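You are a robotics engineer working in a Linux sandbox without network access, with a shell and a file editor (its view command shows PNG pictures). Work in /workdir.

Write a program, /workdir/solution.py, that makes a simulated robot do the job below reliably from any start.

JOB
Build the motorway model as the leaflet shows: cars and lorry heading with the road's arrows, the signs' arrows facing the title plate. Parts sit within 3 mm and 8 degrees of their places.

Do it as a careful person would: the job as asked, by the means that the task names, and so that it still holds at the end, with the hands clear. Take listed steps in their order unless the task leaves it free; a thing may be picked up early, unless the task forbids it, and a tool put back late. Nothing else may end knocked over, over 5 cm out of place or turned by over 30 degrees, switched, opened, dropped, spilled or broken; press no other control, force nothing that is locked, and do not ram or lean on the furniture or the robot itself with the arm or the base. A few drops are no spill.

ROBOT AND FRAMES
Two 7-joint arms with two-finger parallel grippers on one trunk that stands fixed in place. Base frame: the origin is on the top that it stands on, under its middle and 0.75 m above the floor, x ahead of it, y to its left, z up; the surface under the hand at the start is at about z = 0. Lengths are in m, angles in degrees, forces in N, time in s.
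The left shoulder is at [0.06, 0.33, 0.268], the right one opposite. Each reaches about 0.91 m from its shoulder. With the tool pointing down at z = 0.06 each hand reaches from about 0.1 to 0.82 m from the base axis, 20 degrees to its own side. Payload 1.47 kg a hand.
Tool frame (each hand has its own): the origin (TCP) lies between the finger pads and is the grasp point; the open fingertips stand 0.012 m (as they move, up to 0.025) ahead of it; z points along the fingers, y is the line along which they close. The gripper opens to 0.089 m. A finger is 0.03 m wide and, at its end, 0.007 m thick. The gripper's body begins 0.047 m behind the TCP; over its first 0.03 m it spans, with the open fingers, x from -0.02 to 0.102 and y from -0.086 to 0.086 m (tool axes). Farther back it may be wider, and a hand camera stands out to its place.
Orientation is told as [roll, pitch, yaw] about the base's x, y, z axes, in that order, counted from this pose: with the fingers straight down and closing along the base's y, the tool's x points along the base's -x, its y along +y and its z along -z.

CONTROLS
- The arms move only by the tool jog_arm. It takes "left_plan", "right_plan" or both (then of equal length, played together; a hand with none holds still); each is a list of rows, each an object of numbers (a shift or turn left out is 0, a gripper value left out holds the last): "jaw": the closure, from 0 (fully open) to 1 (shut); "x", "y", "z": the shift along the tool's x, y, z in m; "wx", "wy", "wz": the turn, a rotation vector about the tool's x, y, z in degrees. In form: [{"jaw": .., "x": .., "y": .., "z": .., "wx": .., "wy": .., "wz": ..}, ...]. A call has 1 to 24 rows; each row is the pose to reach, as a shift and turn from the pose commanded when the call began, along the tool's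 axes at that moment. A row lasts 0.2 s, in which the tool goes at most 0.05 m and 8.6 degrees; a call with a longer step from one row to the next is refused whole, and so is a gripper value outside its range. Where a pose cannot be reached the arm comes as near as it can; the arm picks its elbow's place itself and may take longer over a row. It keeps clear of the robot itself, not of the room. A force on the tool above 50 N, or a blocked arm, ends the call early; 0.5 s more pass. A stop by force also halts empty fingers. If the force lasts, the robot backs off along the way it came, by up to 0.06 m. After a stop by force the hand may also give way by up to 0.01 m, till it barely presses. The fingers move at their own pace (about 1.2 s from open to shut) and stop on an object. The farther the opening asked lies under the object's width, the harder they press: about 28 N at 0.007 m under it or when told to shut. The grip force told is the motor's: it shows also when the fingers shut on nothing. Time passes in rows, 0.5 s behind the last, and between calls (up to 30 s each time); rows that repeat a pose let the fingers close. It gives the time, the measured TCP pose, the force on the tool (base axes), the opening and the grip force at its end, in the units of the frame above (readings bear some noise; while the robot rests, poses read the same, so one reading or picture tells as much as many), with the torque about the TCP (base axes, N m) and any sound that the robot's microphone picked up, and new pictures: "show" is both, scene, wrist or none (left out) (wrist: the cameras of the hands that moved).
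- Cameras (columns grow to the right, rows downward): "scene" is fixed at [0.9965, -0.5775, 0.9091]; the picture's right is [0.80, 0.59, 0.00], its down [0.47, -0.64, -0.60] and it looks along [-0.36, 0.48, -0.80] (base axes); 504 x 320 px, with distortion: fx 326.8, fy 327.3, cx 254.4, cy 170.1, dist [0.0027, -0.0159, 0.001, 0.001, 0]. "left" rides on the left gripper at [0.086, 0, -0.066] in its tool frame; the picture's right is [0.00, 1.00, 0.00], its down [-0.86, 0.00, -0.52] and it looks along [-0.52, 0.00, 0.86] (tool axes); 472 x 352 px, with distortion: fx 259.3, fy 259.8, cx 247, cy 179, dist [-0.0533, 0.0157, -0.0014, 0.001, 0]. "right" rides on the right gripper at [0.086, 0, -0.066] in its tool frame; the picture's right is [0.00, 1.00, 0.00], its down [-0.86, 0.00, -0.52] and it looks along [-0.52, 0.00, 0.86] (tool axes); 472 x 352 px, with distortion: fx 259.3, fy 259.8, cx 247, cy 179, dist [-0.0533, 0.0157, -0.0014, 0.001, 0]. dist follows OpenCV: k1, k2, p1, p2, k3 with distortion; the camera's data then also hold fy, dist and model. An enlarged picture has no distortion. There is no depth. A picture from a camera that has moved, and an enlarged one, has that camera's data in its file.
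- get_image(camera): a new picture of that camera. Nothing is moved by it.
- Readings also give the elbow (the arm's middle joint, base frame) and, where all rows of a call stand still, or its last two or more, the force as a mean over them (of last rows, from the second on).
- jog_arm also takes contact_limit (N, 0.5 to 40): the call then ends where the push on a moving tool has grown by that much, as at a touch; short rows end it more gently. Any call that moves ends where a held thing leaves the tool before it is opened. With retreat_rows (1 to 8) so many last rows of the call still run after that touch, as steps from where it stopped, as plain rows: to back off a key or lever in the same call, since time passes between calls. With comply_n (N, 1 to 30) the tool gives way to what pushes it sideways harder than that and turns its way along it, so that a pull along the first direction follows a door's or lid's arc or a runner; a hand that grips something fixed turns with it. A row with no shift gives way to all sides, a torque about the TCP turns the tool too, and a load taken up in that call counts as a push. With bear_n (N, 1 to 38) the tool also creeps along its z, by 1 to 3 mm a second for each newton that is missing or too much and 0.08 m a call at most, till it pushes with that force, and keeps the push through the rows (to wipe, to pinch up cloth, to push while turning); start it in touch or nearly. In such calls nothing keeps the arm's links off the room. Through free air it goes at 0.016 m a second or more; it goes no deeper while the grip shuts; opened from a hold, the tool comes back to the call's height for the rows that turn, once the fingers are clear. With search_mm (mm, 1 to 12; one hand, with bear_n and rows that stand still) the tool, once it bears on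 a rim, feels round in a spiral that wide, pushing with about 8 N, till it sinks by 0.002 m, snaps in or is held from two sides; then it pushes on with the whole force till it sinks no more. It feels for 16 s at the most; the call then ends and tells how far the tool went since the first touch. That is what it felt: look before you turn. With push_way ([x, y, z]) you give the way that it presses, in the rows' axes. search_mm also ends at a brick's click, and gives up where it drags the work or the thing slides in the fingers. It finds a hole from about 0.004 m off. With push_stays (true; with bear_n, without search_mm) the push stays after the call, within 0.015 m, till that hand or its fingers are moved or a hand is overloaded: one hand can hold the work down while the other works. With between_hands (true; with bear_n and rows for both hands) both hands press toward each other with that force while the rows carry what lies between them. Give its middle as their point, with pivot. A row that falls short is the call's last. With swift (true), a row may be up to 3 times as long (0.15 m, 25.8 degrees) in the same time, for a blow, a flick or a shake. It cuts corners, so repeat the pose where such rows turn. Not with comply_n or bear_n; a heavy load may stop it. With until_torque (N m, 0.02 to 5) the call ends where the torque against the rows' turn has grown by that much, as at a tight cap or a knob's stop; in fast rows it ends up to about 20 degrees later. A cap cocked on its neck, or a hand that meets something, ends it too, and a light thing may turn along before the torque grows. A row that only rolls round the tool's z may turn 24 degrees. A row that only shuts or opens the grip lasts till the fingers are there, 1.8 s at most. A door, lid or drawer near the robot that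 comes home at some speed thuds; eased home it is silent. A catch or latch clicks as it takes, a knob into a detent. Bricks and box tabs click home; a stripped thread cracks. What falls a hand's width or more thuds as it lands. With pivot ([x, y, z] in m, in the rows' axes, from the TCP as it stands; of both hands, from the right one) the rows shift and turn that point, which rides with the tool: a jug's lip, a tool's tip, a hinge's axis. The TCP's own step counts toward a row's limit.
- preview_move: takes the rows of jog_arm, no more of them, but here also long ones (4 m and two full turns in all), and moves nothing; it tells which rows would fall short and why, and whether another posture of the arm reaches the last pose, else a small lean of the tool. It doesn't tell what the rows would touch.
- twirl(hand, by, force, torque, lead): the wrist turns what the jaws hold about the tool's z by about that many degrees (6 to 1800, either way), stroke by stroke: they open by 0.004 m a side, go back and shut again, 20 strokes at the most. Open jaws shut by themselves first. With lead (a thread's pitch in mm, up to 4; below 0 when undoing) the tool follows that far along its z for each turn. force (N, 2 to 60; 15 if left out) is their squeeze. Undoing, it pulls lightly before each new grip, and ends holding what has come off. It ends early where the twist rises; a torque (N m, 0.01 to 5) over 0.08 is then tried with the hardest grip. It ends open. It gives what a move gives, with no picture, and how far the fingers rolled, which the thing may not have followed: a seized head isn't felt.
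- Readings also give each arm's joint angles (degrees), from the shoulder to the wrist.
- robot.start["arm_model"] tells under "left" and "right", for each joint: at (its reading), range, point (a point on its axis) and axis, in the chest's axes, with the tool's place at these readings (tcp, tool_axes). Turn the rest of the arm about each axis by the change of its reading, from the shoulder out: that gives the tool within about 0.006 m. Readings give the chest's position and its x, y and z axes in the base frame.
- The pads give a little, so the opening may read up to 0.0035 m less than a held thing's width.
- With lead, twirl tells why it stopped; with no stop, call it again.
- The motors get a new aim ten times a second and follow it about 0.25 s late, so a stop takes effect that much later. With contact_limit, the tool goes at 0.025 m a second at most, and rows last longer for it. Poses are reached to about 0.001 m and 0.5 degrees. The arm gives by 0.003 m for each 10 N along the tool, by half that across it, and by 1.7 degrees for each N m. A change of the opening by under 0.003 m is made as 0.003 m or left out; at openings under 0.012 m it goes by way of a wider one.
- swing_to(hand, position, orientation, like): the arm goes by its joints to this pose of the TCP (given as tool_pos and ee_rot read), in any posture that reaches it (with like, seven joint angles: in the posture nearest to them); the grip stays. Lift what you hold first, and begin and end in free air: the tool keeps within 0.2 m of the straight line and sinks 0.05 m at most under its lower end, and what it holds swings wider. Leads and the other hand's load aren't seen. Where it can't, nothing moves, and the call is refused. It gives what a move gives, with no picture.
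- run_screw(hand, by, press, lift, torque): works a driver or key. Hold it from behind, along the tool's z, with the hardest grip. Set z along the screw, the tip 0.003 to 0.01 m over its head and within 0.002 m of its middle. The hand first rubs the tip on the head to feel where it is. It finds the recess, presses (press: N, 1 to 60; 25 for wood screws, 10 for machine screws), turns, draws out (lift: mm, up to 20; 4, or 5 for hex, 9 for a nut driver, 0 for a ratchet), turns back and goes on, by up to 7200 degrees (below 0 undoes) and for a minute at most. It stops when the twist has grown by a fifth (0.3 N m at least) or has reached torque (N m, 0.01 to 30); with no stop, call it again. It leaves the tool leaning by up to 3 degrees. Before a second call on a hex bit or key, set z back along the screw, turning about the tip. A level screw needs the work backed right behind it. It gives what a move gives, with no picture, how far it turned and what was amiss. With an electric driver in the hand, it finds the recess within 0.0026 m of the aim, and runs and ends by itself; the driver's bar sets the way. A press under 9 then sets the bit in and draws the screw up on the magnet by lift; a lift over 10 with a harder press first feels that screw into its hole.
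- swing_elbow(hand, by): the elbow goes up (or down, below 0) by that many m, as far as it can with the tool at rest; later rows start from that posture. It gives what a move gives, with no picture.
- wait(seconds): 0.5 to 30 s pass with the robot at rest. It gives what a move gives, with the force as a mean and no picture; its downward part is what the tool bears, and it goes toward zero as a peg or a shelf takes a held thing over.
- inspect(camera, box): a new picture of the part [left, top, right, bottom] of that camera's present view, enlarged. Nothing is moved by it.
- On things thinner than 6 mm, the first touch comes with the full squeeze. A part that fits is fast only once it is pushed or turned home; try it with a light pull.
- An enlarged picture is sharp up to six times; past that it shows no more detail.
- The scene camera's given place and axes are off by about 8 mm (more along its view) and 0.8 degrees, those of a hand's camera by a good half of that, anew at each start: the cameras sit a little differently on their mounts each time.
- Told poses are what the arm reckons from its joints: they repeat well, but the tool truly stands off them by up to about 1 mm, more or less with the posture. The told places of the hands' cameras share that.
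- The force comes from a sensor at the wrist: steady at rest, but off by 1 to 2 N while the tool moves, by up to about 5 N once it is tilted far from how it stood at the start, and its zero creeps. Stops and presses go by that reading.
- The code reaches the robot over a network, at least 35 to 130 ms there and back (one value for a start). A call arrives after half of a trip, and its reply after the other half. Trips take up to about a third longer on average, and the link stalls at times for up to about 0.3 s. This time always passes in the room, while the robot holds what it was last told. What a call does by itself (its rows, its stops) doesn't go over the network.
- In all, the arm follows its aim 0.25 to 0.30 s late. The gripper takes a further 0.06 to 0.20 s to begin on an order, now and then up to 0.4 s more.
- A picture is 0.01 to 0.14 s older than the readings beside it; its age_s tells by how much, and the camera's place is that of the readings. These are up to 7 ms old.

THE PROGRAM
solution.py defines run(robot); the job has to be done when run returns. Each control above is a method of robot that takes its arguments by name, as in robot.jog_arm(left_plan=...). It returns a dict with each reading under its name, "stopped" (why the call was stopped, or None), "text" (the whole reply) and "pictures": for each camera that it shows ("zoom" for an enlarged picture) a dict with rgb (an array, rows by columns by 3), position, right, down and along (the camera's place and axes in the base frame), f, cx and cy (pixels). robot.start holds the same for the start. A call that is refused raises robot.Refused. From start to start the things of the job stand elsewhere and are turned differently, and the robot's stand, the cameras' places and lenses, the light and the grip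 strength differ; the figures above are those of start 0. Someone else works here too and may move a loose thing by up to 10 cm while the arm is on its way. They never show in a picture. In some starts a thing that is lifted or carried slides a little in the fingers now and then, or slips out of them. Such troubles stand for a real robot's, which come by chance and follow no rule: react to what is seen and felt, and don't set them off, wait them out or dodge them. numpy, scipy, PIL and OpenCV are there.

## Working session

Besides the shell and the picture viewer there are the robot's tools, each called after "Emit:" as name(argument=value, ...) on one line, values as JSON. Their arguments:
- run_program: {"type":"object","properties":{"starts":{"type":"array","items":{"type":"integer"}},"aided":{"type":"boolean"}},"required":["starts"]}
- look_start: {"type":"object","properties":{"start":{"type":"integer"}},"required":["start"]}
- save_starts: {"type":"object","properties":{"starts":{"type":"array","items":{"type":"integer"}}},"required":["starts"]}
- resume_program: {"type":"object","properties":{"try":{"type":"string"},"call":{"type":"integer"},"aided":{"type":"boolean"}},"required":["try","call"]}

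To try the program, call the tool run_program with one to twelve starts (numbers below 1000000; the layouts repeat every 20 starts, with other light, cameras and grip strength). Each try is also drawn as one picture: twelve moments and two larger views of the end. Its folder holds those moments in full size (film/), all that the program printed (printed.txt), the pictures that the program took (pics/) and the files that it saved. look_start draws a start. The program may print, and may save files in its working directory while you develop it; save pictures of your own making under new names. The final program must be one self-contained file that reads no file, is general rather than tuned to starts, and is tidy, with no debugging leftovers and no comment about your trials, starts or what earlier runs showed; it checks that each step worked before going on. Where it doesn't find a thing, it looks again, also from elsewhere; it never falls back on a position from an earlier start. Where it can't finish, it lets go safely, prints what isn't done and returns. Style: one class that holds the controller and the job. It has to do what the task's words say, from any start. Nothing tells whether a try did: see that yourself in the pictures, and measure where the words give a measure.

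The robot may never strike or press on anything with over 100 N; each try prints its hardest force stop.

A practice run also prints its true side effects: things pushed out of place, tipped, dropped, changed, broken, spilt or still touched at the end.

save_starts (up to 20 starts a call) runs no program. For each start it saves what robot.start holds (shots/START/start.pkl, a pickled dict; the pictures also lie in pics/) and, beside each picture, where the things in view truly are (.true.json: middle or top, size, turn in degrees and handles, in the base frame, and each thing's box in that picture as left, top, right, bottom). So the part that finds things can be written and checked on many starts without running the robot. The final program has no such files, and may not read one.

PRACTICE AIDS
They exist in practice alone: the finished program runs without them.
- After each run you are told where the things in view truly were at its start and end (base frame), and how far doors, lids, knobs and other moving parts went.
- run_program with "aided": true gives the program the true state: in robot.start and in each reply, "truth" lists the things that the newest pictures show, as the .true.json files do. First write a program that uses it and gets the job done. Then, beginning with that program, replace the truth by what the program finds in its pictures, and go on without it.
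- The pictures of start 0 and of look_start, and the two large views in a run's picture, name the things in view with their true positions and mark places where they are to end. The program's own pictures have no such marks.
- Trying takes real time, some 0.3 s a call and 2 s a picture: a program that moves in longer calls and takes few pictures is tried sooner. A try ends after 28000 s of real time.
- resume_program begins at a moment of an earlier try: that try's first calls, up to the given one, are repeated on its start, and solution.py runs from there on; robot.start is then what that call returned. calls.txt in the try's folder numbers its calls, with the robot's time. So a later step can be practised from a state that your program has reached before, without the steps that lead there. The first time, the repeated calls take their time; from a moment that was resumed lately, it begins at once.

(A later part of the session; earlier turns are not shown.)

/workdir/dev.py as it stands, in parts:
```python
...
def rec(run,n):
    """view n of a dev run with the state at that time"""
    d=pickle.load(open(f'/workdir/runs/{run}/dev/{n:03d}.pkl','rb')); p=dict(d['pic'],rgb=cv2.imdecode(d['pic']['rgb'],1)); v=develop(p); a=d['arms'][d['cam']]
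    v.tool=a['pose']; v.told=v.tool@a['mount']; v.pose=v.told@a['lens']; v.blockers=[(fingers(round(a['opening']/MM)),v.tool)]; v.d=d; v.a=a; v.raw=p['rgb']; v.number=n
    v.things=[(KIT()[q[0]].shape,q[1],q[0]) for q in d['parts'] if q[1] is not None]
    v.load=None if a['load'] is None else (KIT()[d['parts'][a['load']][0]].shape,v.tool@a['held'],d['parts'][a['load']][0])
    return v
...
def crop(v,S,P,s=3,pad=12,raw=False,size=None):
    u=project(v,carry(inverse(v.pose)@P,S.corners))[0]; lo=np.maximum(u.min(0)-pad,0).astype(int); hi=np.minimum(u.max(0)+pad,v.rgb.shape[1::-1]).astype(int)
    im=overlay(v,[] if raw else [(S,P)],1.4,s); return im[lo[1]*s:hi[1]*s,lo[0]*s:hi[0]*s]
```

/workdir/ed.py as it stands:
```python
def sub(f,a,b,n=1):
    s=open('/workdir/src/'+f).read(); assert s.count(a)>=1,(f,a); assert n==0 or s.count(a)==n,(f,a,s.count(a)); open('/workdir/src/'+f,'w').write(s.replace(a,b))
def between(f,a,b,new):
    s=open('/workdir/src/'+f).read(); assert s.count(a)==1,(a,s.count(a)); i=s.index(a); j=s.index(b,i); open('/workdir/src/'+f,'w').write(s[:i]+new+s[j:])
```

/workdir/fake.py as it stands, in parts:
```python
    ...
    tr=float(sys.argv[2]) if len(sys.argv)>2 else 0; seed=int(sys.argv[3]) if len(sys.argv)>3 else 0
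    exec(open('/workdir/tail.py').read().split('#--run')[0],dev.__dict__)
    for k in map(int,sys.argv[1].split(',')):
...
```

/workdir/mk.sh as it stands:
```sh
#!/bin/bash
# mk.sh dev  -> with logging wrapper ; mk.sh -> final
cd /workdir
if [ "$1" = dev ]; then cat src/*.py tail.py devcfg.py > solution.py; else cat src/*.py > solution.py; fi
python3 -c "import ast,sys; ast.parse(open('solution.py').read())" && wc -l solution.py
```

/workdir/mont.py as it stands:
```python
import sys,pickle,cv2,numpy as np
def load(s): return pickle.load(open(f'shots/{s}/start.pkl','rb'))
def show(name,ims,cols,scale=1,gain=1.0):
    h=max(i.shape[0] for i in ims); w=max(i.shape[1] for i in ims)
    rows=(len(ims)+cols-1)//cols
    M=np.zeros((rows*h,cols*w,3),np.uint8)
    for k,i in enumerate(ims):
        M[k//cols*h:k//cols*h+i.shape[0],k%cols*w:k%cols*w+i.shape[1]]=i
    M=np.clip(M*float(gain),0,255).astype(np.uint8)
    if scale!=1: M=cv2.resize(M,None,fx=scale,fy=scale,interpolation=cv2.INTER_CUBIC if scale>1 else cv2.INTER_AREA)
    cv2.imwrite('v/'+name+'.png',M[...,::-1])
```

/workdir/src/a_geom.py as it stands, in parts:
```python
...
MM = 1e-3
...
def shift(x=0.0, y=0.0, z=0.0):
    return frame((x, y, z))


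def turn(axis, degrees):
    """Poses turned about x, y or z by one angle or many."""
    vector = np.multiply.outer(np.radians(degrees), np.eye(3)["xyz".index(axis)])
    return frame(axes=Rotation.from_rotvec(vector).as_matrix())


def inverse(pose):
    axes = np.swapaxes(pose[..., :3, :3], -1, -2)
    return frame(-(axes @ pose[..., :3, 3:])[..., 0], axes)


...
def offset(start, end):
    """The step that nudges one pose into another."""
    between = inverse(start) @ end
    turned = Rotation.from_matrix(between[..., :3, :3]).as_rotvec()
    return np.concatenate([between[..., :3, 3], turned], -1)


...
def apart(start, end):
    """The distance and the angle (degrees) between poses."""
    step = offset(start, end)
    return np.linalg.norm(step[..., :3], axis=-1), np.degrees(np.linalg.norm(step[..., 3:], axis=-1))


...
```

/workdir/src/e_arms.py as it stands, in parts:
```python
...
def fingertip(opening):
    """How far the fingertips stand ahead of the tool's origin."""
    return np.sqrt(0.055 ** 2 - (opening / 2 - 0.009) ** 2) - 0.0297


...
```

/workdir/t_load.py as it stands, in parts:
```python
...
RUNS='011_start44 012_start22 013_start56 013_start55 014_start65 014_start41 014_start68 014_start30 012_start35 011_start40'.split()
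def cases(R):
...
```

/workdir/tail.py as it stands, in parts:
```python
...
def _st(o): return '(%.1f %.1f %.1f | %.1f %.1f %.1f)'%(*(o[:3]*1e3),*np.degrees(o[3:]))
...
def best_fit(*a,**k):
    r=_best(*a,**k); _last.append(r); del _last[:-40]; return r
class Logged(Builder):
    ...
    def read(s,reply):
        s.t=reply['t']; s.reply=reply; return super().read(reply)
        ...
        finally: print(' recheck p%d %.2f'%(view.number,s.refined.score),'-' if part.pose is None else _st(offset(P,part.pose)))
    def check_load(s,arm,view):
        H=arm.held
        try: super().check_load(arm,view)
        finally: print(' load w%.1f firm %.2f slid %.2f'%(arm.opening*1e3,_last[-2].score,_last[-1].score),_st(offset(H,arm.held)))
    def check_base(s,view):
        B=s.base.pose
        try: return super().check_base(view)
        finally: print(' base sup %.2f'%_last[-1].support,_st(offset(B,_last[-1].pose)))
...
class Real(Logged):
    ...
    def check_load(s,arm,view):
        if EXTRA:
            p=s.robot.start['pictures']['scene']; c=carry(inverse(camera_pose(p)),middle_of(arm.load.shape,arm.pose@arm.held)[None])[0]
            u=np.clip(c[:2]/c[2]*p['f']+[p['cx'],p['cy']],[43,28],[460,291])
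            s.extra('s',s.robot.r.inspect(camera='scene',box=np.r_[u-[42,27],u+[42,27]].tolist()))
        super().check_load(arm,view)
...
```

```bash
cd /workdir; cat src/e_arms.py; cat dev.py
```

```text
# ---------------------------------------------------------------- arms and grippers

FULL_OPENING = 0.089
PLAY = 0.011  # how much wider than a part the fingers open
STAND_OFF = 0.085  # how far ahead of the tool a part is when it is looked at before a grip
DRAW_BACK = 0.075  # about how far the tool then is from the grip
CAMERA = np.array([0.086, 0.0, -0.066])
WRIST = (0.247, 0.076)  # how far the wrist's axis lies behind the tool's origin, and aside
ARM_LENGTH = 0.643
LINK_RADIUS = 0.048
# Twists of the upper arm, with their costs. The last two turn the shoulder right round.
TWISTS = ((-25, 0.2), (-50, 0.5), (-155, 1.2), (-125, 1.5))
DOWN = turn("y", 180)
# Boxes round the gripper's body, the wrist and the camera (mm, tool axes, the half with y > 0).
BODY = [((-27, 0, -100), (27, 54, -47)), ((-40, 0, -165), (40, 55, -100)),
        ((-46, 0, -290), (46, 46, -165)), ((-62, 0, -127), (-34, 20, -83)),
        ((70, 0, -106), (114, 20, -63)), ((27, 0, -135), (90, 10, -90))]


def arm_model(start, name):
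    """An arm at the start. Its camera is told to sit at the mount; the lens is the pose of the
    true camera in the told one's axes."""
    model = start["arm_model"][name]
    chest = frame(start["chest position"], np.transpose(start["chest axes"]))
    tool = chest @ frame(model["tcp"], Rotation.from_matrix(np.transpose(model["tool_axes"])).as_matrix())
    return Record(name=name, zero=np.radians(model["at"]), limits=np.radians(model["range"]).T,
                  points=carry(chest, np.array(model["point"])),
                  axes=unit(np.array(model["axis"]) @ chest[:3, :3].T), tool=tool,
                  mount=inverse(tool) @ camera_pose(start["pictures"][name]), lens=np.eye(4),
                  cast=np.zeros(2), sightings=0, aim=tool, load=None, regrip=False, parked=False,
                  failures=[])


def forward(arm, joints):
    """For rows of joint angles: the tool's pose, and a point and the axis of each joint."""
    turns = ((joints - arm.zero)[..., None] * arm.axes).reshape(-1, 3)
    turns = Rotation.from_rotvec(turns).as_matrix().reshape(-1, 7, 3, 3)
    axes, place = np.tile(np.eye(3), (len(joints), 1, 1)), np.zeros(3)
    points, directions = [], []
    for k in range(7):
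        points.append(axes @ arm.points[k] + place), directions.append(axes @ arm.axes[k])
        axes = axes @ turns[:, k]
        place = points[-1] - axes @ arm.points[k]
    return frame(place, axes) @ arm.tool, np.stack(points, 1), np.stack(directions, 1)


def reach(arm, tools, near=None, twist=0.0):
    """Joint angles for tool poses, elbow up, and the strain of each posture (infinite where
    the pose is out of reach). They change as little as may be from the joints near, as they do in
    rows; without these, the upper arm has the given twist."""
    if near is None:
        x, y = (tools[:, :3, 3] - 0.2 * tools[:, :3, 2] - arm.points[0]).T[:2]
        joints = np.tile([0, 0.3 * np.cos(twist), twist, 1.5, 0, 1.2, 0], (len(tools), 1))
        joints[:, 0] = np.arctan2(y, x) * arm.axes[0, 2] - twist
        roll = inverse(forward(arm, joints)[0]) @ tools
        joints[:, 6] = (np.arctan2(roll[:, 1, 0] - roll[:, 0, 1], roll[:, 0, 0] + roll[:, 1, 1])
                        * (arm.axes[6] @ arm.tool[:3, 2]))
    else:
        joints = np.array(np.broadcast_to(near, (len(tools), 7)))
    for _ in range(12):
        now, points, axes = forward(arm, joints)
        error = np.c_[tools[:, :3, 3] - now[:, :3, 3],
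                      0.15 * np.cross(now[:, :3, :3], tools[:, :3, :3], axis=1).sum(2)]
        slopes = np.concatenate([np.cross(axes, now[:, None, :3, 3] - points), 0.3 * axes], 2)
        slopes[:, 2] *= near is not None
        square = slopes.swapaxes(1, 2) @ slopes
        step = (slopes @ np.linalg.solve(square + 1e-4 * np.eye(6), error[..., None]))[..., 0]
        joints += step / np.maximum(np.abs(step).max(1, keepdims=True) / 0.5, 1)
        joints[:, 3] = np.maximum(joints[:, 3], np.radians(30))
    if near is None:
        joints[:, 1:] = (joints[:, 1:] + np.pi) % (2 * np.pi) - np.pi
    spare = np.minimum(joints - arm.limits[0], arm.limits[1] - joints).min(1)
    agility = np.sqrt(np.abs(np.linalg.eigvalsh(square)[:, 0]))
    strain = 0.5 * shortfall(spare / np.radians(20)) + 0.3 * shortfall(agility / 0.06)
    return joints, np.where((np.linalg.norm(error, axis=1) < MM) & (spare > 0), strain, np.inf)


def links(arm, joints):
    """The middles of balls that fill the upper arm, the underside of its bracket, the forearm and
    the wrist."""
    _, points, axes = forward(arm, joints)
    shoulder, upper = points[:, 1], unit(points[:, 2] - points[:, 1])
    bracket = [shoulder - 0.018 * UP + along * upper + aside * axes[:, 1] * arm.axes[0, 2]
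               for along, aside in product((0, 0.04, 0.08, 0.11), (0, 0.035, 0.065, 0.095))]
    wrist = [points[:, 5] + aside * axes[:, 5] for aside in (-0.05, 0, 0.05)]
    return np.stack([*bracket, *np.linspace(shoulder, points[:, 2], 9)[3:],
                     *np.linspace(points[:, 3], points[:, 4], 9), *wrist], 1)


def cargo(arm, but=None):
    """Points on what the arm holds, in tool axes, unless that is the part to leave out."""
    if arm.load is None or arm.load is but:
        return np.zeros((0, 3))
    cloud = arm.load.shape.cloud
    return carry(arm.held, cloud[::len(cloud) // 150 + 1])


def shortfall(share):
    """The cost of having only this share of the room that is wished."""
    return (1 / np.clip(share, 0.05, 1) - 1) ** 2


def fingertip(opening):
    """How far the fingertips stand ahead of the tool's origin."""
    return np.sqrt(0.055 ** 2 - (opening / 2 - 0.009) ** 2) - 0.0297


def finger_boxes(opening):
    """Boxes round one finger, from its pad back to its knuckle."""
    half, tip = opening / 2 / MM, fingertip(opening) / MM
    knuckle = 38 + 55 * np.sin(np.arcsin((half - 9) / 55) + 0.54)
    return np.array([((-16, half, tip - 41), (16, half + 7, tip)),
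                     ((-9, half, tip - 41), (9, half + 13, tip - 9)),
                     ((-15, half, tip - 75), (15, half + 18, tip - 39)),
                     ((-8, half, tip - 75), (8, half + 33, tip - 46)),
                     ((-8, half, -90), (8, knuckle, tip - 57))]) * MM


def gripper(shut, opened=0.0, drawn_back=0.0):
    """Boxes round the half of the gripper with y > 0, as it opens and then draws back."""
    one, two = finger_boxes(shut), finger_boxes(max(opened, shut))
    fingers = np.stack([np.minimum(one, two)[:, 0], np.maximum(one, two)[:, 1]], 1)
    boxes = np.concatenate([fingers, np.array(BODY) * MM])
    boxes[:, 0, 2] -= drawn_back
    return boxes


def lattice(boxes):
    """Points on the gripper's boxes and on their mirror images."""
    points = np.concatenate([
        list(product(*[np.linspace(a, b, 2 + int((b - a) / step)) for a, b in box.T]))
        for box, step in zip(boxes, [0.02] + [0.06] * len(boxes))])
    return np.concatenate([points, points * [1, -1, 1]])


def gripper_gap(points, boxes):
    """The distance of points, in tool axes, from the gripper."""
    return box_gap(np.where([False, True, False], np.abs(points), points), boxes)


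@lru_cache(None)
def fingers(millimetres):
    """The shape of both fingers at this opening, as far as they block the camera."""
    return build([block("dark", x, sorted(side * y), z) for side in (1, -1)
                  for x, y, z in finger_boxes(millimetres * MM).swapaxes(1, 2) / MM], (), 10, 20)


def grips_of(kind):
    """For each pair of faces of a kind of part: its width, how far the fingers open for it, the
    tool's poses in the part's axes and the cost of each."""
    if kind.grips is None:
        kind.grips = []
        for hold in kind.holds:
            width = hold[1] * MM
            opened = max(width + PLAY, 0.016)
            poses, costs = map(np.concatenate, zip(*[
                grips_at(kind.shape, hold, opened, tilt, flip)
                for tilt, flip in product(range(-180, 180, 15), (0, 180))]))
            kind.grips += [Record(width=width, opened=opened, poses=turned @ poses, costs=costs)
                           for turned in kind.turns[:(kind.folds + 1) // 2]]
    return kind.grips


def grips_at(shape, hold, opened, tilt, flip):
    """Grips from one direction; they cost more as the pads get less of the faces, or get them
    off balance."""
    name, width, one, two, extra = hold
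    axis = "xyz".index(name)
    face = np.array(list(product(*[np.linspace(a, b, 2 + int((b - a) / 2.5)) for a, b in (one, two)])))
    face = np.insert(face, axis, width / 2 if name == "z" else 0, 1)
    across = {"x": turn("z", 90), "y": np.eye(4), "z": turn("x", 90)}[name]
    axes = (across @ turn("y", 180 + tilt) @ turn("z", flip))[:3, :3]
    x, _, z = ((face - face.mean(0)) @ axes).T
    step = 3.0 if np.ptp(one) < 4 else 6.0
    steps = int((x.max() + 11) / step)
    aside, depth = np.array(list(product(
        np.arange(-steps, steps + 1) * step,
        np.arange(z.min() + 2.5, z.max() + 13, max(1.5, z.max() / 6))))).T
    bite = np.minimum(15 - np.abs(x - aside[:, None]), depth[:, None] - z)
    touch = (bite > 0) & (depth[:, None] - z < 40)
    count = np.maximum(touch.sum(1), 1)
    most = len(face) * min(1, 30 / (one[1] - one[0])) * min(1, 40 / (two[1] - two[0]))
    lever = np.linalg.norm(touch @ face[:, :2] / count[:, None], axis=1)
    cost = (extra + 1.2 * np.maximum(1 - count / most, 0) + (lever / 20) ** 2
            + (5 / np.maximum((bite * touch).max(1), 0.1)) ** 2
            + 0.3 * ((touch @ x / count - aside) / 15) ** 2 + 0.004 * np.abs(depth))
    places = (face.mean(0) + np.outer(aside, axes[:, 0]) + np.outer(depth, axes[:, 2])) * MM
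    cheap = cost < extra + 5.5
    poses = frame(places[cheap] - fingertip(width * MM) * axes[:, 2], axes)
    cloud = carry(inverse(poses), shape.cloud[::len(shape.cloud) // 300 + 1])
    free = ((gripper_gap(cloud - 2 * MM * UP, gripper((width + 2) * MM, opened)).min(1) > 0)
            & (gripper_gap(cloud, gripper(opened, opened, STAND_OFF)).min(1) > 2 * MM))
    return poses[free], cost[cheap][free]


def rough_cost(arm, shape, poses, grips, easy_tilt):
    """A first cost of each grip on a part at each of some poses: the tool's tilt, and infinite
    where the fingers would be in the floor or the wrist too far from the shoulder."""
    upward = np.einsum("pi,gij->pgj", poses[:, 2], grips.poses)
    tilt = np.degrees(np.arccos(np.clip(-upward[..., 2], -1, 1)))
    lowest = (upward[..., 3] + fingertip(grips.width) * upward[..., 2]
              - 0.016 * np.abs(upward[..., 0]) - grips.opened / 2 * np.abs(upward[..., 1]))
    floor = carry(poses, shape.corners)[..., 2].min(1, keepdims=True)
    span = (carry(inverse(poses), arm.points[:1])
            - grips.poses[:, :3, 3] + WRIST[0] * grips.poses[:, :3, 2])
    along = (span * grips.poses[:, :3, 2]).sum(-1)
    across = np.sqrt(np.maximum((span ** 2).sum(-1) - along ** 2, 0)) - WRIST[1]
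    possible = (tilt < 75) & (lowest > floor + 0.7 * MM) & (np.hypot(along, across) < ARM_LENGTH)
    return np.where(possible, (tilt / easy_tilt) ** 2, np.inf)


def stand_off(shape, grip):
    """The grip, drawn back to where the camera has a good view of the part."""
    return grip @ shift(z=middle_of(shape, inverse(grip))[2] - STAND_OFF)


def viewpoints(targets, distances, slants, step=15):
    """Tool poses from which the camera has one of the targets in the middle of its picture."""
    sights = turn("z", np.arange(0, 360, step))[:, None] @ DOWN @ turn("y", 28 - np.array(slants))
    middles = CAMERA + np.outer(distances, turn("y", -28)[:3, 2])
    poses = frame(np.reshape(targets, (-1, 1, 1, 3))) @ sights.reshape(-1, 1, 4, 4) @ frame(-middles)
    return poses.reshape(-1, 4, 4)


def in_survey_view(points):
    """Whether points, in the camera's axes, lie well within a survey picture and clear of the
    open fingers."""
    x, y = np.moveaxis(points[..., :2] / np.maximum(points[..., 2:], MM), -1, 0)
    return (np.abs(x) < 0.6) & (np.abs(y) < 0.44) & ((y < 0.1) | (np.abs(x) < 0.35 + y / 3))


def in_steps(start, poses, length, degrees=8):
    """The way from a pose through some others, in steps short enough for a row."""
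    steps = []
    for pose in poses:
        distance, angle = apart(start, pose)
        count = int(max(distance / length, angle / degrees)) + 1
        steps += list(nudged(start, np.outer(np.arange(1, count + 1) / count, offset(start, pose))))
        start = pose
    return np.array(steps)
import sys,glob,pickle,time
for _f in sorted(glob.glob('/workdir/src/*.py')): exec(compile(open(_f).read(),_f,'exec'))
from mont import show
from geo import logs,lab,ortho,tri,onz
np.set_printoptions(precision=3,suppress=True,linewidth=170)
def overlay(view,items,gain=1.3,scale=1):
    im=np.clip(view.rgb*gain,0,255).astype(np.uint8)
    if scale!=1: im=cv2.resize(im,None,fx=scale,fy=scale,interpolation=cv2.INTER_CUBIC)
    for it in items:
        l=outline(it[0],it[1],view)
        for p in l.pixels: cv2.circle(im,tuple((((p+.5)*scale-.5)*16).astype(int)),10,(255,0,255),-1,cv2.LINE_AA,4)
    return im
def shapefit(fn,P,free,poses,obs,vtrust,ptrust=None,spreads=(2,1,.6,.4,.3,.25),quiet=False,pprior=3.0):
    """obs: list of [instance, view, correction(6)] ; returns P, poses"""
    P=dict(P); P0=dict(P); n=len(free); keys=list(poses); pose0=dict(poses); poses=dict(poses)
    for sp in spreads:
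        S=fn(P); D=[]
        for k in free:
            Q=dict(P); Q[k]+=0.003; S2=fn(Q)
            j=cKDTree(np.c_[S2.points,S2.out*2e-4]).query(np.c_[S.points,S.out*2e-4])[1]
            d=(S2.points[j]-S.points)/0.003; d[np.linalg.norm(d,axis=1)>0.012]=0
            D.append((d,(S2.rounding[j]-S.rounding)/0.003))
        N=n+6*len(keys)+6*len(obs); H=np.zeros((N,N)); g=np.zeros(N); sup=[]
        for m,(key,v,c) in enumerate(obs):
            T=nudged(poses[key],c); l=outline(S,T,v)
            if len(l.index)==0: sup.append(0); continue
            sc=max(sp*MM*np.median(l.gain),.9); gap,w=match(v,l,S.brighter[l.index],sc)
            sup.append(np.mean(w*np.exp(-.5*(gap/sc)**2)))
            w=w/(1+(gap/(.8*sc))**2)**2/sc**2
            J=np.zeros((len(gap),N))
            for a,(d,dr) in enumerate(D):
                J[:,a]=(l.slope[:,:3]*d[l.index]).sum(1)+dr[l.index]*l.gain
            a=n+6*keys.index(key); J[:,a:a+6]=l.slope; b=n+6*len(keys)+6*m; J[:,b:b+6]=l.slope
            H+=J.T@(J*w[:,None]); g+=J.T@(w*gap)
            H[b:b+6,b:b+6]+=vtrust; g[b:b+6]-=vtrust@c
        for m in range(len(obs)):
            b=n+6*len(keys)+6*m; H[b:b+6,b:b+6]+=np.eye(6)
        for a,k in enumerate(free): H[a,a]+=pprior**-2; g[a]+=(P0[k]-P[k])*pprior**-2
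        for m,k in enumerate(keys):
            a=n+6*m; W=(ptrust or {}).get(k,np.linalg.inv(doubt(5,5))); H[a:a+6,a:a+6]+=W; g[a:a+6]+=W@offset(poses[k],pose0[k])
        C=np.linalg.inv(H); x=C@g
        for a,k in enumerate(free): P[k]+=x[a]
        for m,k in enumerate(keys): poses[k]=nudged(poses[k],x[n+6*m:n+6*m+6])
        for m,o in enumerate(obs): o[2]=o[2]+x[n+6*len(keys)+6*m:][:6]
    if not quiet: print(', '.join('%s=%.2f(%.2f)'%(k,P[k],C[a,a]**.5) for a,k in enumerate(free))); print('support',np.array(sup))
    return P,poses
def pp(T): return '%s rot %s'%(T[:3,3]*1e3,Rotation.from_matrix(T[:3,:3]).as_euler('xyz',degrees=True))
_L=None
def calview(k,i):
    global _L
    _L=_L or logs(); e=_L[k][i]; v=develop(e['pic']); C=pickle.load(open('/workdir/cal.pkl','rb')).get((k,e['cam']),np.eye(4)); v.told=v.pose; v.pose=v.told@C
    v.pic=dict(e['pic'],position=v.pose[:3,3],right=v.pose[:3,0],down=v.pose[:3,1],along=v.pose[:3,2]); return v
_K=None
def KIT():
    global _K
    _K=_K or kit(); return _K
def rec(run,n):
    """view n of a dev run with the state at that time"""
    d=pickle.load(open(f'/workdir/runs/{run}/dev/{n:03d}.pkl','rb')); p=dict(d['pic'],rgb=cv2.imdecode(d['pic']['rgb'],1)); v=develop(p); a=d['arms'][d['cam']]
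    v.tool=a['pose']; v.told=v.tool@a['mount']; v.pose=v.told@a['lens']; v.blockers=[(fingers(round(a['opening']/MM)),v.tool)]; v.d=d; v.a=a; v.raw=p['rgb']; v.number=n
    v.things=[(KIT()[q[0]].shape,q[1],q[0]) for q in d['parts'] if q[1] is not None]
    v.load=None if a['load'] is None else (KIT()[d['parts'][a['load']][0]].shape,v.tool@a['held'],d['parts'][a['load']][0])
    return v
def state(run,upto,at=None,keep=True):
    """a Builder with the views 1..upto of a run and the state believed at picture `at`"""
    r=Record(start=pickle.load(open(f'/workdir/runs/{run}/dev/start.pkl','rb')),Refused=KeyError); b=Builder(r)
    d=pickle.load(open(f'/workdir/runs/{run}/dev/{at or upto:03d}.pkl','rb')); b.base.pose,b.mat.pose,b.leaflet.pose=d['base'],d['mat'],d['leaflet']; b.lowest=OVER_PARTS
    A={a.name:a for a in b.arms}
    for a in b.arms: a.lens=d['arms'][a.name]['lens']
    for n in range(max(1,upto-35),upto+1):
        v=rec(run,n); v.arm=A[v.d['cam']]; v.pose=v.told@v.arm.lens
        if v.load: v.blockers.append(v.load[:2])
        b.views.append(v)
    b.pictures=upto+1
    if keep:
        for p,q in zip(b.parts,d['parts']): p.pose=q[1]
    return b
def crop(v,S,P,s=3,pad=12,raw=False,size=None):
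    u=project(v,carry(inverse(v.pose)@P,S.corners))[0]; lo=np.maximum(u.min(0)-pad,0).astype(int); hi=np.minimum(u.max(0)+pad,v.rgb.shape[1::-1]).astype(int)
    im=overlay(v,[] if raw else [(S,P)],1.4,s); return im[lo[1]*s:hi[1]*s,lo[0]*s:hi[0]*s]
```

```bash
cd /workdir; cat > e1.py <<'EOF'
from ed import *
sub('e_arms.py','''def viewpoints(''','''def fit_in_hand(shape, arm, views):
    """The fit of what an arm holds: as it was last seen, or sunk in the fingers, or, only if
    neither will do, slid and turned between them."""
    pose, spreads = arm.pose @ arm.held, (1.5, 1, 0.6, 0.4, 0.3)
    found = best_fit(shape, [pose], views, (1, 0.7, 0.7), (0.7, 1.2, 0.7), spreads, arm.pose)
    sunk = best_fit(shape, [shift(z=-z * MM) @ pose for z in (3, 6)], views, (0.6, 0.6, 2), 1, spreads)
    if sunk.score > found.score + 0.025 and sunk.pose[2, 3] < found.pose[2, 3] - 1.5 * MM:
        found = sunk
    if found.score > 0.42:
        return found
    pads = shift(z=fingertip(arm.grips.width) - 0.008)
    slides = [shift(x, 0, z) @ pads @ turn("y", angle) @ inverse(pads)
              for x, z, angle in product((0, 0.005, -0.005), (0, 0.005), (0, 10, -10))]
    slid = best_fit(shape, [arm.pose @ slide @ arm.held for slide in slides], views,
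                    (4, 0.7, 4), (0.7, 8, 0.7), (2.5, *spreads), arm.pose)
    return slid if slid.score > found.score + 0.15 else found


def viewpoints(''',1)
EOF
python3 e1.py
python3 - <<'EOF'
s=open('/workdir/tail.py').read()
a=s.index("    def check_load(s,arm,view):\n        H=arm.held"); b=s.index("    def check_base(s,view):")
s=s[:a]+'''    def check_load(s,arm,view):
        H=arm.held; _last.clear()
        try: super().check_load(arm,view)
        finally: print(' load w%.1f'%(arm.opening*1e3),' '.join('%.2f'%f.score for f in _last),_st(offset(H,arm.held)),'dz %.1f'%(((arm.pose@arm.held)[2,3]-(arm.pose@H)[2,3])*1e3))
'''+s[b:]
open('/workdir/tail.py','w').write(s)
EOF
cat > t_load2.py <<'EOF'
from t_load import *
for R in RUNS[int(sys.argv[1])::2]:
    cur=None; tot=0
    for n,first,H in cases(R):
        v=rec(R,n); S,_,name=v.load
        if first: cur=H
        arm=Record(pose=v.tool,held=cur,grips=Record(width=v.a['opening']+.0005))
        f=fit_in_hand(S,arm,[v]); P=v.tool@cur; tot+=1
        d=(f.pose[:3,3]-P[:3,3])*1e3; ang=apart(P,f.pose)[1]
        if abs(d[2])>1.5 or np.linalg.norm(d[:2])>1.3 or f.score<.42 or ang>2.5: print(R[4:],n,name,'first' if first else '     ','%.2f'%f.score,d.round(1),'%.1f deg'%ang,flush=True)
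        cur=inverse(v.tool)@f.pose
    print(R,tot,'cases')
EOF
(OMP_NUM_THREADS=1 python3 t_load2.py 0 > o0.txt 2>&1 & OMP_NUM_THREADS=1 python3 t_load2.py 1 > o1.txt 2>&1; wait); cat o0.txt o1.txt
```

```text
start44 38 white car first 0.70 [ 0.1 -0.1 -3.5] 0.6 deg
start44 41 yellow car first 0.59 [ 0.1 -0.1 -3. ] 0.5 deg
start44 69 post       0.59 [-0.1  0.  -2.4] 0.2 deg
011_start44 25 cases
start56 26 hedge first 0.61 [-0.  -0.1 -2.1] 0.2 deg
start56 65 tree       0.37 [-0.9  0.   0.3] 0.6 deg
start56 66 tree       0.37 [-0.2 -0.1  0.1] 0.3 deg
start56 94 blue sign first 0.57 [-0.1 -0.1 -3.8] 0.4 deg
013_start56 32 cases
start65 72 blue sign first 0.60 [ 0.1 -0.  -3.8] 0.3 deg
014_start65 24 cases
014_start68 26 cases
start35 75 tree first 0.35 [ 0.   0.1 -0.3] 2.0 deg
start35 81 tree first 0.37 [-0.2  0.  -0.1] 1.2 deg
start35 156 tree first 0.20 [0.1 0.5 0. ] 0.0 deg
012_start35 12 cases
start22 36 hedge first 0.40 [-0.2  0.2  0.2] 0.2 deg
start22 39 hedge first 0.44 [0.7 3.  4.2] 10.5 deg
start22 40 hedge       0.66 [ 1.2 -1.4 -4. ] 10.1 deg
start22 52 yellow car first 0.38 [ 0.2 -0.1  0.4] 0.8 deg
start22 58 lorry first 0.30 [-0.2  0.2  0.4] 0.4 deg
012_start22 22 cases
start55 91 post first 0.42 [-0.2 -0.7  0.8] 0.8 deg
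013_start55 30 cases
014_start41 38 cases
014_start30 19 cases
start40 74 post first 0.39 [0.1 0.8 0. ] 0.7 deg
011_start40 21 cases
```

```bash
cd /workdir; grep -n "p3[5-9]\|p4[01]" -A6 runs/012_start22/printed.txt | cut -c1-150 | head -50; cat > t1.py <<'EOF'
from t_load import *
R='012_start22'; ims=[]
for n,first,H in cases(R):
    if n in (39,40):
        v=rec(R,n); S,_,name=v.load; P=v.tool@H
        arm=Record(pose=v.tool,held=H,grips=Record(width=v.a['opening']+.0005))
        f=fit_in_hand(S,arm,[v]); g=best_fit(S,[P],[v],(1,.7,.7),(.7,1.2,.7),(1.5,1,.6,.4,.3),v.tool)
        print(n,f.score,g.score)
        ims+=[crop(v,S,P,3,25,raw=True),crop(v,S,g.pose,3,25),crop(v,S,f.pose,3,25)]
show(ims,'v/a.png',3)
EOF
grep -n "def show" -A12 mont.py; python3 t1.py
```

```text
45:t230 p35 plan hedge left cost 1.0 w16 tilt 0>0  0.7s
46: recheck p35 0.74 (0.2 -0.3 -0.2 | 0.0 0.0 0.4)
47- load w16.1 firm 0.40 slid 0.43 (0.2 -0.2 0.2 | 0.1 0.1 0.0)
48- base sup 0.81 (0.1 0.4 0.1 | 0.0 -0.0 -0.1)
49- lowered -0.5 [0.3 0. ]
50- let go [ 0.3  0.  -0.5]
51- base sup 0.83 (-0.3 -0.5 0.1 | 0.0 -0.0 0.0)
52- sits hedge True home 0.54 (-0.2 -0.0 -0.0 | 0.0 -0.0 -0.3) other 0.54 (-0.4 -2.0 9.1 | 0.1 -1.5 -0.9)
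--
54:t257 p38 plan hedge left cost 5.4 w16 tilt 30>29  0.5s
55: recheck p38 0.83 (-0.7 -0.5 -0.3 | -0.0 0.0 0.0)
56- load w16.1 firm 0.29 slid 0.44 (0.5 3.1 4.2 | 10.5 0.1 -0.1)
57-Setback: the hedge does not sit in the fingers as it should
58--- call 156 real 721
59:t275 p40 plan hedge left cost 4.7 w16 tilt -1>19 STAGE (402.3 160.0 6.0 | 0.0 0.0 60.0) 0.0s
60- load w16.1 firm 0.20 slid 0.66 (-0.6 -1.7 -4.0 | -10.1 -0.1 0.0)
61- load w16.1 firm 0.63 slid 0.64 (-0.1 -0.0 -0.1 | -0.3 -0.0 -0.1)
62-  #166 jog_arm {'contact_limit': 5} z 38.4 F [0.6, -0.2, 2.1] stop: stopped in row 10 (left hand): the force on the tool changed by as much as was 
63- lowered -0.5 [0.3 0.1]
64- let go [ 0.3  0.1 -0.5]
65- recheck p42 0.67 (0.0 -2.4 0.5 | -0.2 0.0 -0.0)
3:def show(name,ims,cols,scale=1,gain=1.0):
4-    h=max(i.shape[0] for i in ims); w=max(i.shape[1] for i in ims)
5-    rows=(len(ims)+cols-1)//cols
6-    M=np.zeros((rows*h,cols*w,3),np.uint8)
7-    for k,i in enumerate(ims):
8-        M[k//cols*h:k//cols*h+i.shape[0],k%cols*w:k%cols*w+i.shape[1]]=i
9-    M=np.clip(M*float(gain),0,255).astype(np.uint8)
10-    if scale!=1: M=cv2.resize(M,None,fx=scale,fy=scale,interpolation=cv2.INTER_CUBIC if scale>1 else cv2.INTER_AREA)
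11-    cv2.imwrite('v/'+name+'.png',M[...,::-1])
39 0.4440510795357408 0.2901543909415555
40 0.7095608505809862 0.7095608505809862Traceback (most recent call last):
  File "/workdir/t1.py", line 10, in <module>
    show(ims,'v/a.png',3)
    ~~~~^^^^^^^^^^^^^^^^^
  File "/workdir/mont.py", line 4, in show
    h=max(i.shape[0] for i in ims); w=max(i.shape[1] for i in ims)
  File "/workdir/mont.py", line 4, in <genexpr>
    h=max(i.shape[0] for i in ims); w=max(i.shape[1] for i in ims)
          ^^^^^^^
AttributeError: 'str' object has no attribute 'shape'
```

```bash
cd /workdir; sed -i "s/show(ims,'v\/a.png',3)/show('a',ims,3)/" t1.py; python3 t1.py
```

```text
39 0.4440510795357408 0.2901543909415555
40 0.7095608505809862 0.7095608505809862
```

View /workdir/v/a.png

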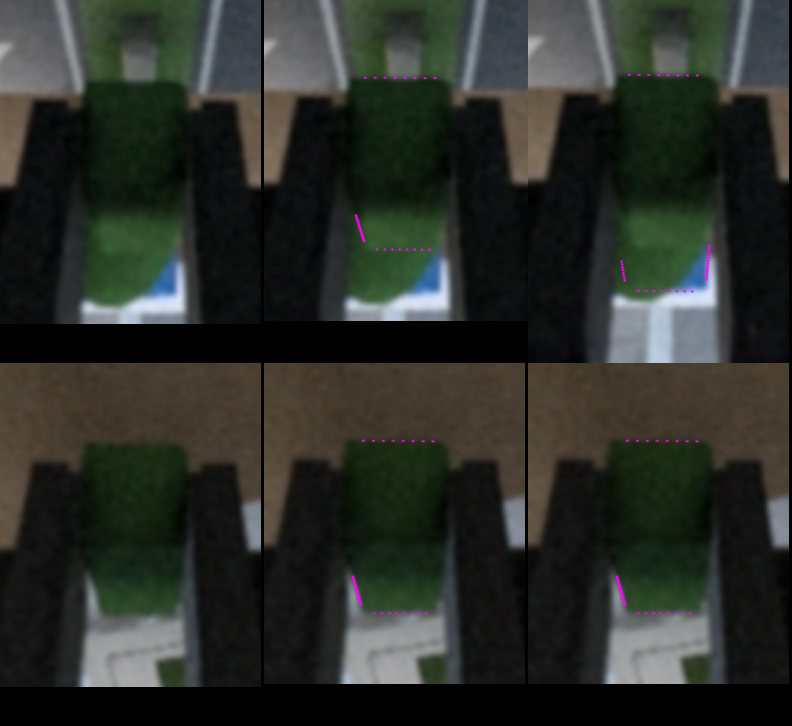

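```bash
cd /workdir; python3 - <<'EOF'
from ed import *
sub('e_arms.py','return slid if slid.score > found.score + 0.15 else found','return slid if slid.score > found.score + 0.2 else found',1)
EOF
./mk.sh dev; (OMP_NUM_THREADS=1 timeout 500 python3 fake.py 6 1 > o0.txt 2>&1 & OMP_NUM_THREADS=1 timeout 500 python3 fake.py 17 1 > o1.txt 2>&1; wait); grep -E "==|!!|Giving|Error|Setback" o0.txt o1.txt
```

```text
2235 solution.py
o0.txt:Setback: the lorry has slipped out of the fingers
o0.txt:Setback: the lorry has slipped out of the fingers
o0.txt:Setback: the lorry does not lie as it did
o0.txt:Giving up: the lorry does not get to its place
o0.txt:== layout 6 home 6 robot t 619 cpu 245 pics 100 calls 406 [] flipped steps 98
o1.txt:Setback: the container has slipped out of the fingers
o1.txt:== layout 17 home 19 robot t 696 cpu 229 pics 117 calls 448 [] flipped steps 26
```

```bash
cd /workdir; grep -n "lorry" o0.txt | head -5; awk '/plan lorry/{f=1} f' o0.txt | cut -c1-170 | head -120
```

```text
15:   ~~ moved lorry [448.177 388.053   6.   ] rot [ 0.  0. 17.]
17: find 21 views 109s: hedge 458,146,102/0, hedge 468,265,179/0, hedge 284,263,57/0, white car 689,90,-46/12, yellow car 674,346,151/0, red car 552,406,-110/89, lorry 448,388,16/0, container 565,212,172/0, tree 619,378,6/0, tree 542,278,-9/0, tree 657,273,0/0, post 675,-384,67/0, post 535,-400,19/0, beam 432,-384,132/0, blue sign 423,-456,-53/0, green sign 407,-253,118/0, orange sign 576,-270,-9/0, lamp 596,-364,150/0, lamp 596,-439,-10/0
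104: ident lorry 0 looks (448.1 388.1 5.9 | 0.0 0.4 17.0)
105:t312 p52 plan lorry left cost 1.2 w24 tilt 0>0  0.6s
107:   ~~ dropped lorry [424.222 163.594  18.1  ] rot [44.715 90.     0.   ]
t312 p52 plan lorry left cost 1.2 w24 tilt 0>0  0.6s
 recheck p52 0.79 (0.1 -0.1 0.2 | -0.0 -0.7 -0.1)
   ~~ dropped lorry [424.222 163.594  18.1  ] rot [44.715 90.     0.   ]
 load w0.0 0.05 0.06 0.26 (0.0 0.0 0.0 | 0.0 0.0 0.0) dz 0.0
Setback: the lorry has slipped out of the fingers
 find 2 views 4s: lorry -
 find 6 views 11s: lorry 437,150,-86/89
 ident lorry 0 looks (424.6 163.6 18.6 | -42.2 89.4 -87.0)
t352 p62 plan lorry right cost 20.0 w36 tilt 0>0 STAGE (431.0 185.8 18.1 | 120.0 90.0 0.0) 2.2s
 recheck p62 0.81 (0.6 -0.4 -0.3 | -0.1 0.4 0.4)
 load w35.0 0.73 0.74 (0.0 0.1 0.0 | 0.0 0.0 -0.0) dz -0.0
 lowered -0.5 [-0. -0.]
 let go [-0.  -0.  -0.5]
 recheck p64 0.82 (-0.3 -0.1 0.1 | -0.0 -0.3 -0.2)
t377 p65 plan lorry right cost 38.2 w36 tilt 0>0 STAGE (517.3 -338.8 18.1 | -150.0 90.0 0.0) 2.5s
 recheck p65 0.81 (-0.3 0.2 -0.0 | -0.1 -0.1 0.2)
 load w35.0 0.76 0.75 (0.2 0.1 -0.0 | 0.1 -0.3 -0.0) dz -0.2
 lowered -0.0 [-0.1 -0.1]
 let go [-0.1 -0.1 -0. ]
 recheck p67 0.81 (0.1 -0.2 0.1 | -0.0 -0.0 0.1)
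t397 p68 plan lorry right cost 55.8 w36 tilt 0>0 STAGE (431.0 185.8 18.1 | 120.0 90.0 0.0) 1.7s
 recheck p68 0.81 (-0.1 0.0 0.0 | -0.0 -0.2 0.1)
 load w35.0 0.73 0.74 (0.2 -0.0 0.0 | 0.0 -0.0 -0.1) dz -0.2
 lowered -0.5 [0. 0.]
 let go [ 0.   0.  -0.5]
 recheck p70 0.82 (-0.2 -0.2 0.1 | -0.0 -0.2 -0.1)
t418 p71 plan lorry right cost 74.2 w36 tilt 0>0 STAGE (517.3 -338.8 18.1 | -150.0 90.0 0.0) 2.6s
 recheck p71 0.81 (-0.3 0.3 -0.0 | 0.0 0.0 0.1)
 load w35.0 0.78 0.79 (0.1 0.1 -0.0 | 0.1 -0.2 0.0) dz -0.1
 lowered 0.0 [-0.  -0.1]
 let go [-0.  -0.1  0. ]
 recheck p73 0.81 (0.1 -0.2 0.1 | -0.1 -0.1 0.0)
t439 p74 plan lorry right cost 91.8 w36 tilt 0>0 STAGE (431.0 185.8 18.1 | 120.0 90.0 0.0) 1.8s
 recheck p74 0.82 (0.2 0.0 0.0 | -0.0 -0.2 0.1)
 load w35.0 0.74 0.74 (-0.0 0.0 0.0 | 0.0 0.0 0.1) dz 0.0
 lowered -0.5 [0. 0.]
 let go [ 0.   0.  -0.5]
 recheck p76 0.82 (-0.3 -0.2 0.0 | -0.0 -0.3 -0.2)
t459 p77 plan lorry right cost 110.2 w36 tilt 0>0 STAGE (517.3 -338.8 18.1 | -150.0 90.0 0.0) 2.6s
 recheck p77 0.82 (0.1 0.1 0.0 | 0.0 -0.1 0.1)
 load w35.0 0.80 0.80 (-0.1 0.1 -0.0 | 0.1 -0.2 0.1) dz 0.1
 lowered -0.4 [0. 0.]
 let go [ 0.   0.  -0.4]
 recheck p79 0.81 (-0.3 -0.0 -0.0 | -0.1 -0.2 0.1)
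t480 p80 plan lorry right cost 127.8 w36 tilt 0>0 STAGE (431.0 185.8 18.1 | 120.0 90.0 0.0) 1.9s
 recheck p80 0.81 (-0.0 0.1 0.1 | 0.0 0.1 0.1)
 load w35.0 0.74 0.74 (0.2 -0.1 0.0 | 0.1 0.0 -0.1) dz -0.2
 lowered -0.5 [ 0. -0.]
 let go [ 0.  -0.  -0.5]
 recheck p82 0.82 (-0.2 -0.1 0.0 | -0.1 -0.2 -0.1)
t501 p83 plan lorry right cost 146.2 w36 tilt 0>0 STAGE (517.3 -338.8 18.1 | -150.0 90.0 0.0) 2.4s
 recheck p83 0.82 (-0.2 0.1 0.1 | -0.0 -0.3 0.1)
 load w35.0 0.76 0.76 (0.1 0.1 -0.0 | 0.1 -0.2 0.1) dz -0.1
 lowered -0.0 [ 0.  -0.1]
 let go [ 0.  -0.1 -0. ]
 recheck p85 0.81 (0.1 -0.2 0.1 | -0.0 -0.1 -0.0)
t521 p86 plan lorry right cost 163.8 w36 tilt 0>0 STAGE (431.0 185.8 18.1 | 120.0 90.0 0.0) 2.8s
 recheck p86 0.81 (0.1 0.0 0.0 | -0.0 -0.2 0.0)
 load w35.0 0.79 0.79 (-0.0 0.1 -0.0 | 0.0 0.0 0.1) dz 0.0
 lowered -0.5 [0. 0.]
 let go [ 0.   0.  -0.5]
 recheck p88 0.82 (-0.2 -0.0 0.1 | 0.0 -0.2 -0.0)
t542 p89 plan lorry right cost 182.2 w36 tilt 0>0 STAGE (517.3 -338.8 18.1 | -150.0 90.0 0.0) 2.4s
 recheck p89 0.82 (0.1 -0.1 -0.0 | -0.0 -0.1 0.0)
   ~~ dropped lorry [ 476.478 -306.902   18.1  ] rot [112.149  90.      0.   ]
 load w0.0 0.03 0.02 0.06 (0.0 0.0 0.0 | 0.0 0.0 0.0) dz 0.0
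Setback: the lorry has slipped out of the fingers
 find 2 views 3s: lorry 469,-323,-101/89
 ident lorry 0 looks (476.6 -306.9 18.1 | 11.0 89.2 -101.2)
t559 p93 plan lorry right cost 182.1 w36 tilt 0>0 STAGE (431.0 185.8 18.1 | 120.0 90.0 0.0) 2.1s
 recheck p93 0.83 (0.1 -0.0 -0.1 | -0.0 0.7 -0.2)
 load w35.0 0.76 0.76 (0.1 -0.1 -0.0 | 0.1 -0.2 0.0) dz -0.1
 lowered -0.5 [-0.1  0. ]
 let go [-0.1  0.  -0.5]
 recheck p95 0.83 (-0.4 0.2 0.0 | -0.0 -0.2 -0.0)
t586 p96 plan lorry right cost 200.2 w36 tilt 0>0 STAGE (517.3 -338.8 18.1 | -150.0 90.0 0.0) 3.0s
 recheck p96 0.83 (-0.0 -0.2 -0.1 | 0.0 -0.4 -0.1)
 load w35.0 0.77 0.77 (0.2 0.0 -0.0 | 0.1 -0.2 0.0) dz -0.2
 lowered -0.5 [-0.  0.]
 let go [-0.   0.  -0.5]
 recheck p98 0.83 (-0.4 0.1 0.1 | -0.1 -0.2 -0.1)
t606 p99 plan lorry right cost 217.8 w36 tilt 0>0 STAGE (431.0 185.8 18.1 | 120.0 90.0 0.0) 1.8s
   ~~ moved lorry [ 484.922 -322.495   18.1  ] rot [-150.116   90.       0.   ]
 find 1 views 2s: lorry 469,-313,-16/90
 recheck p99 0.01 (-0.0 1.8 35.9 | 0.1 0.6 -0.0)
Setback: the lorry does not lie as it did
Giving up: the lorry does not get to its place
Not in place: lorry, container, tree, tree, tree, post, post, beam, blue sign, green sign, orange sign, lamp, lamp
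== layout 6 home 6 robot t 619 cpu 245 pics 100 calls 406 [] flipped steps 98
```

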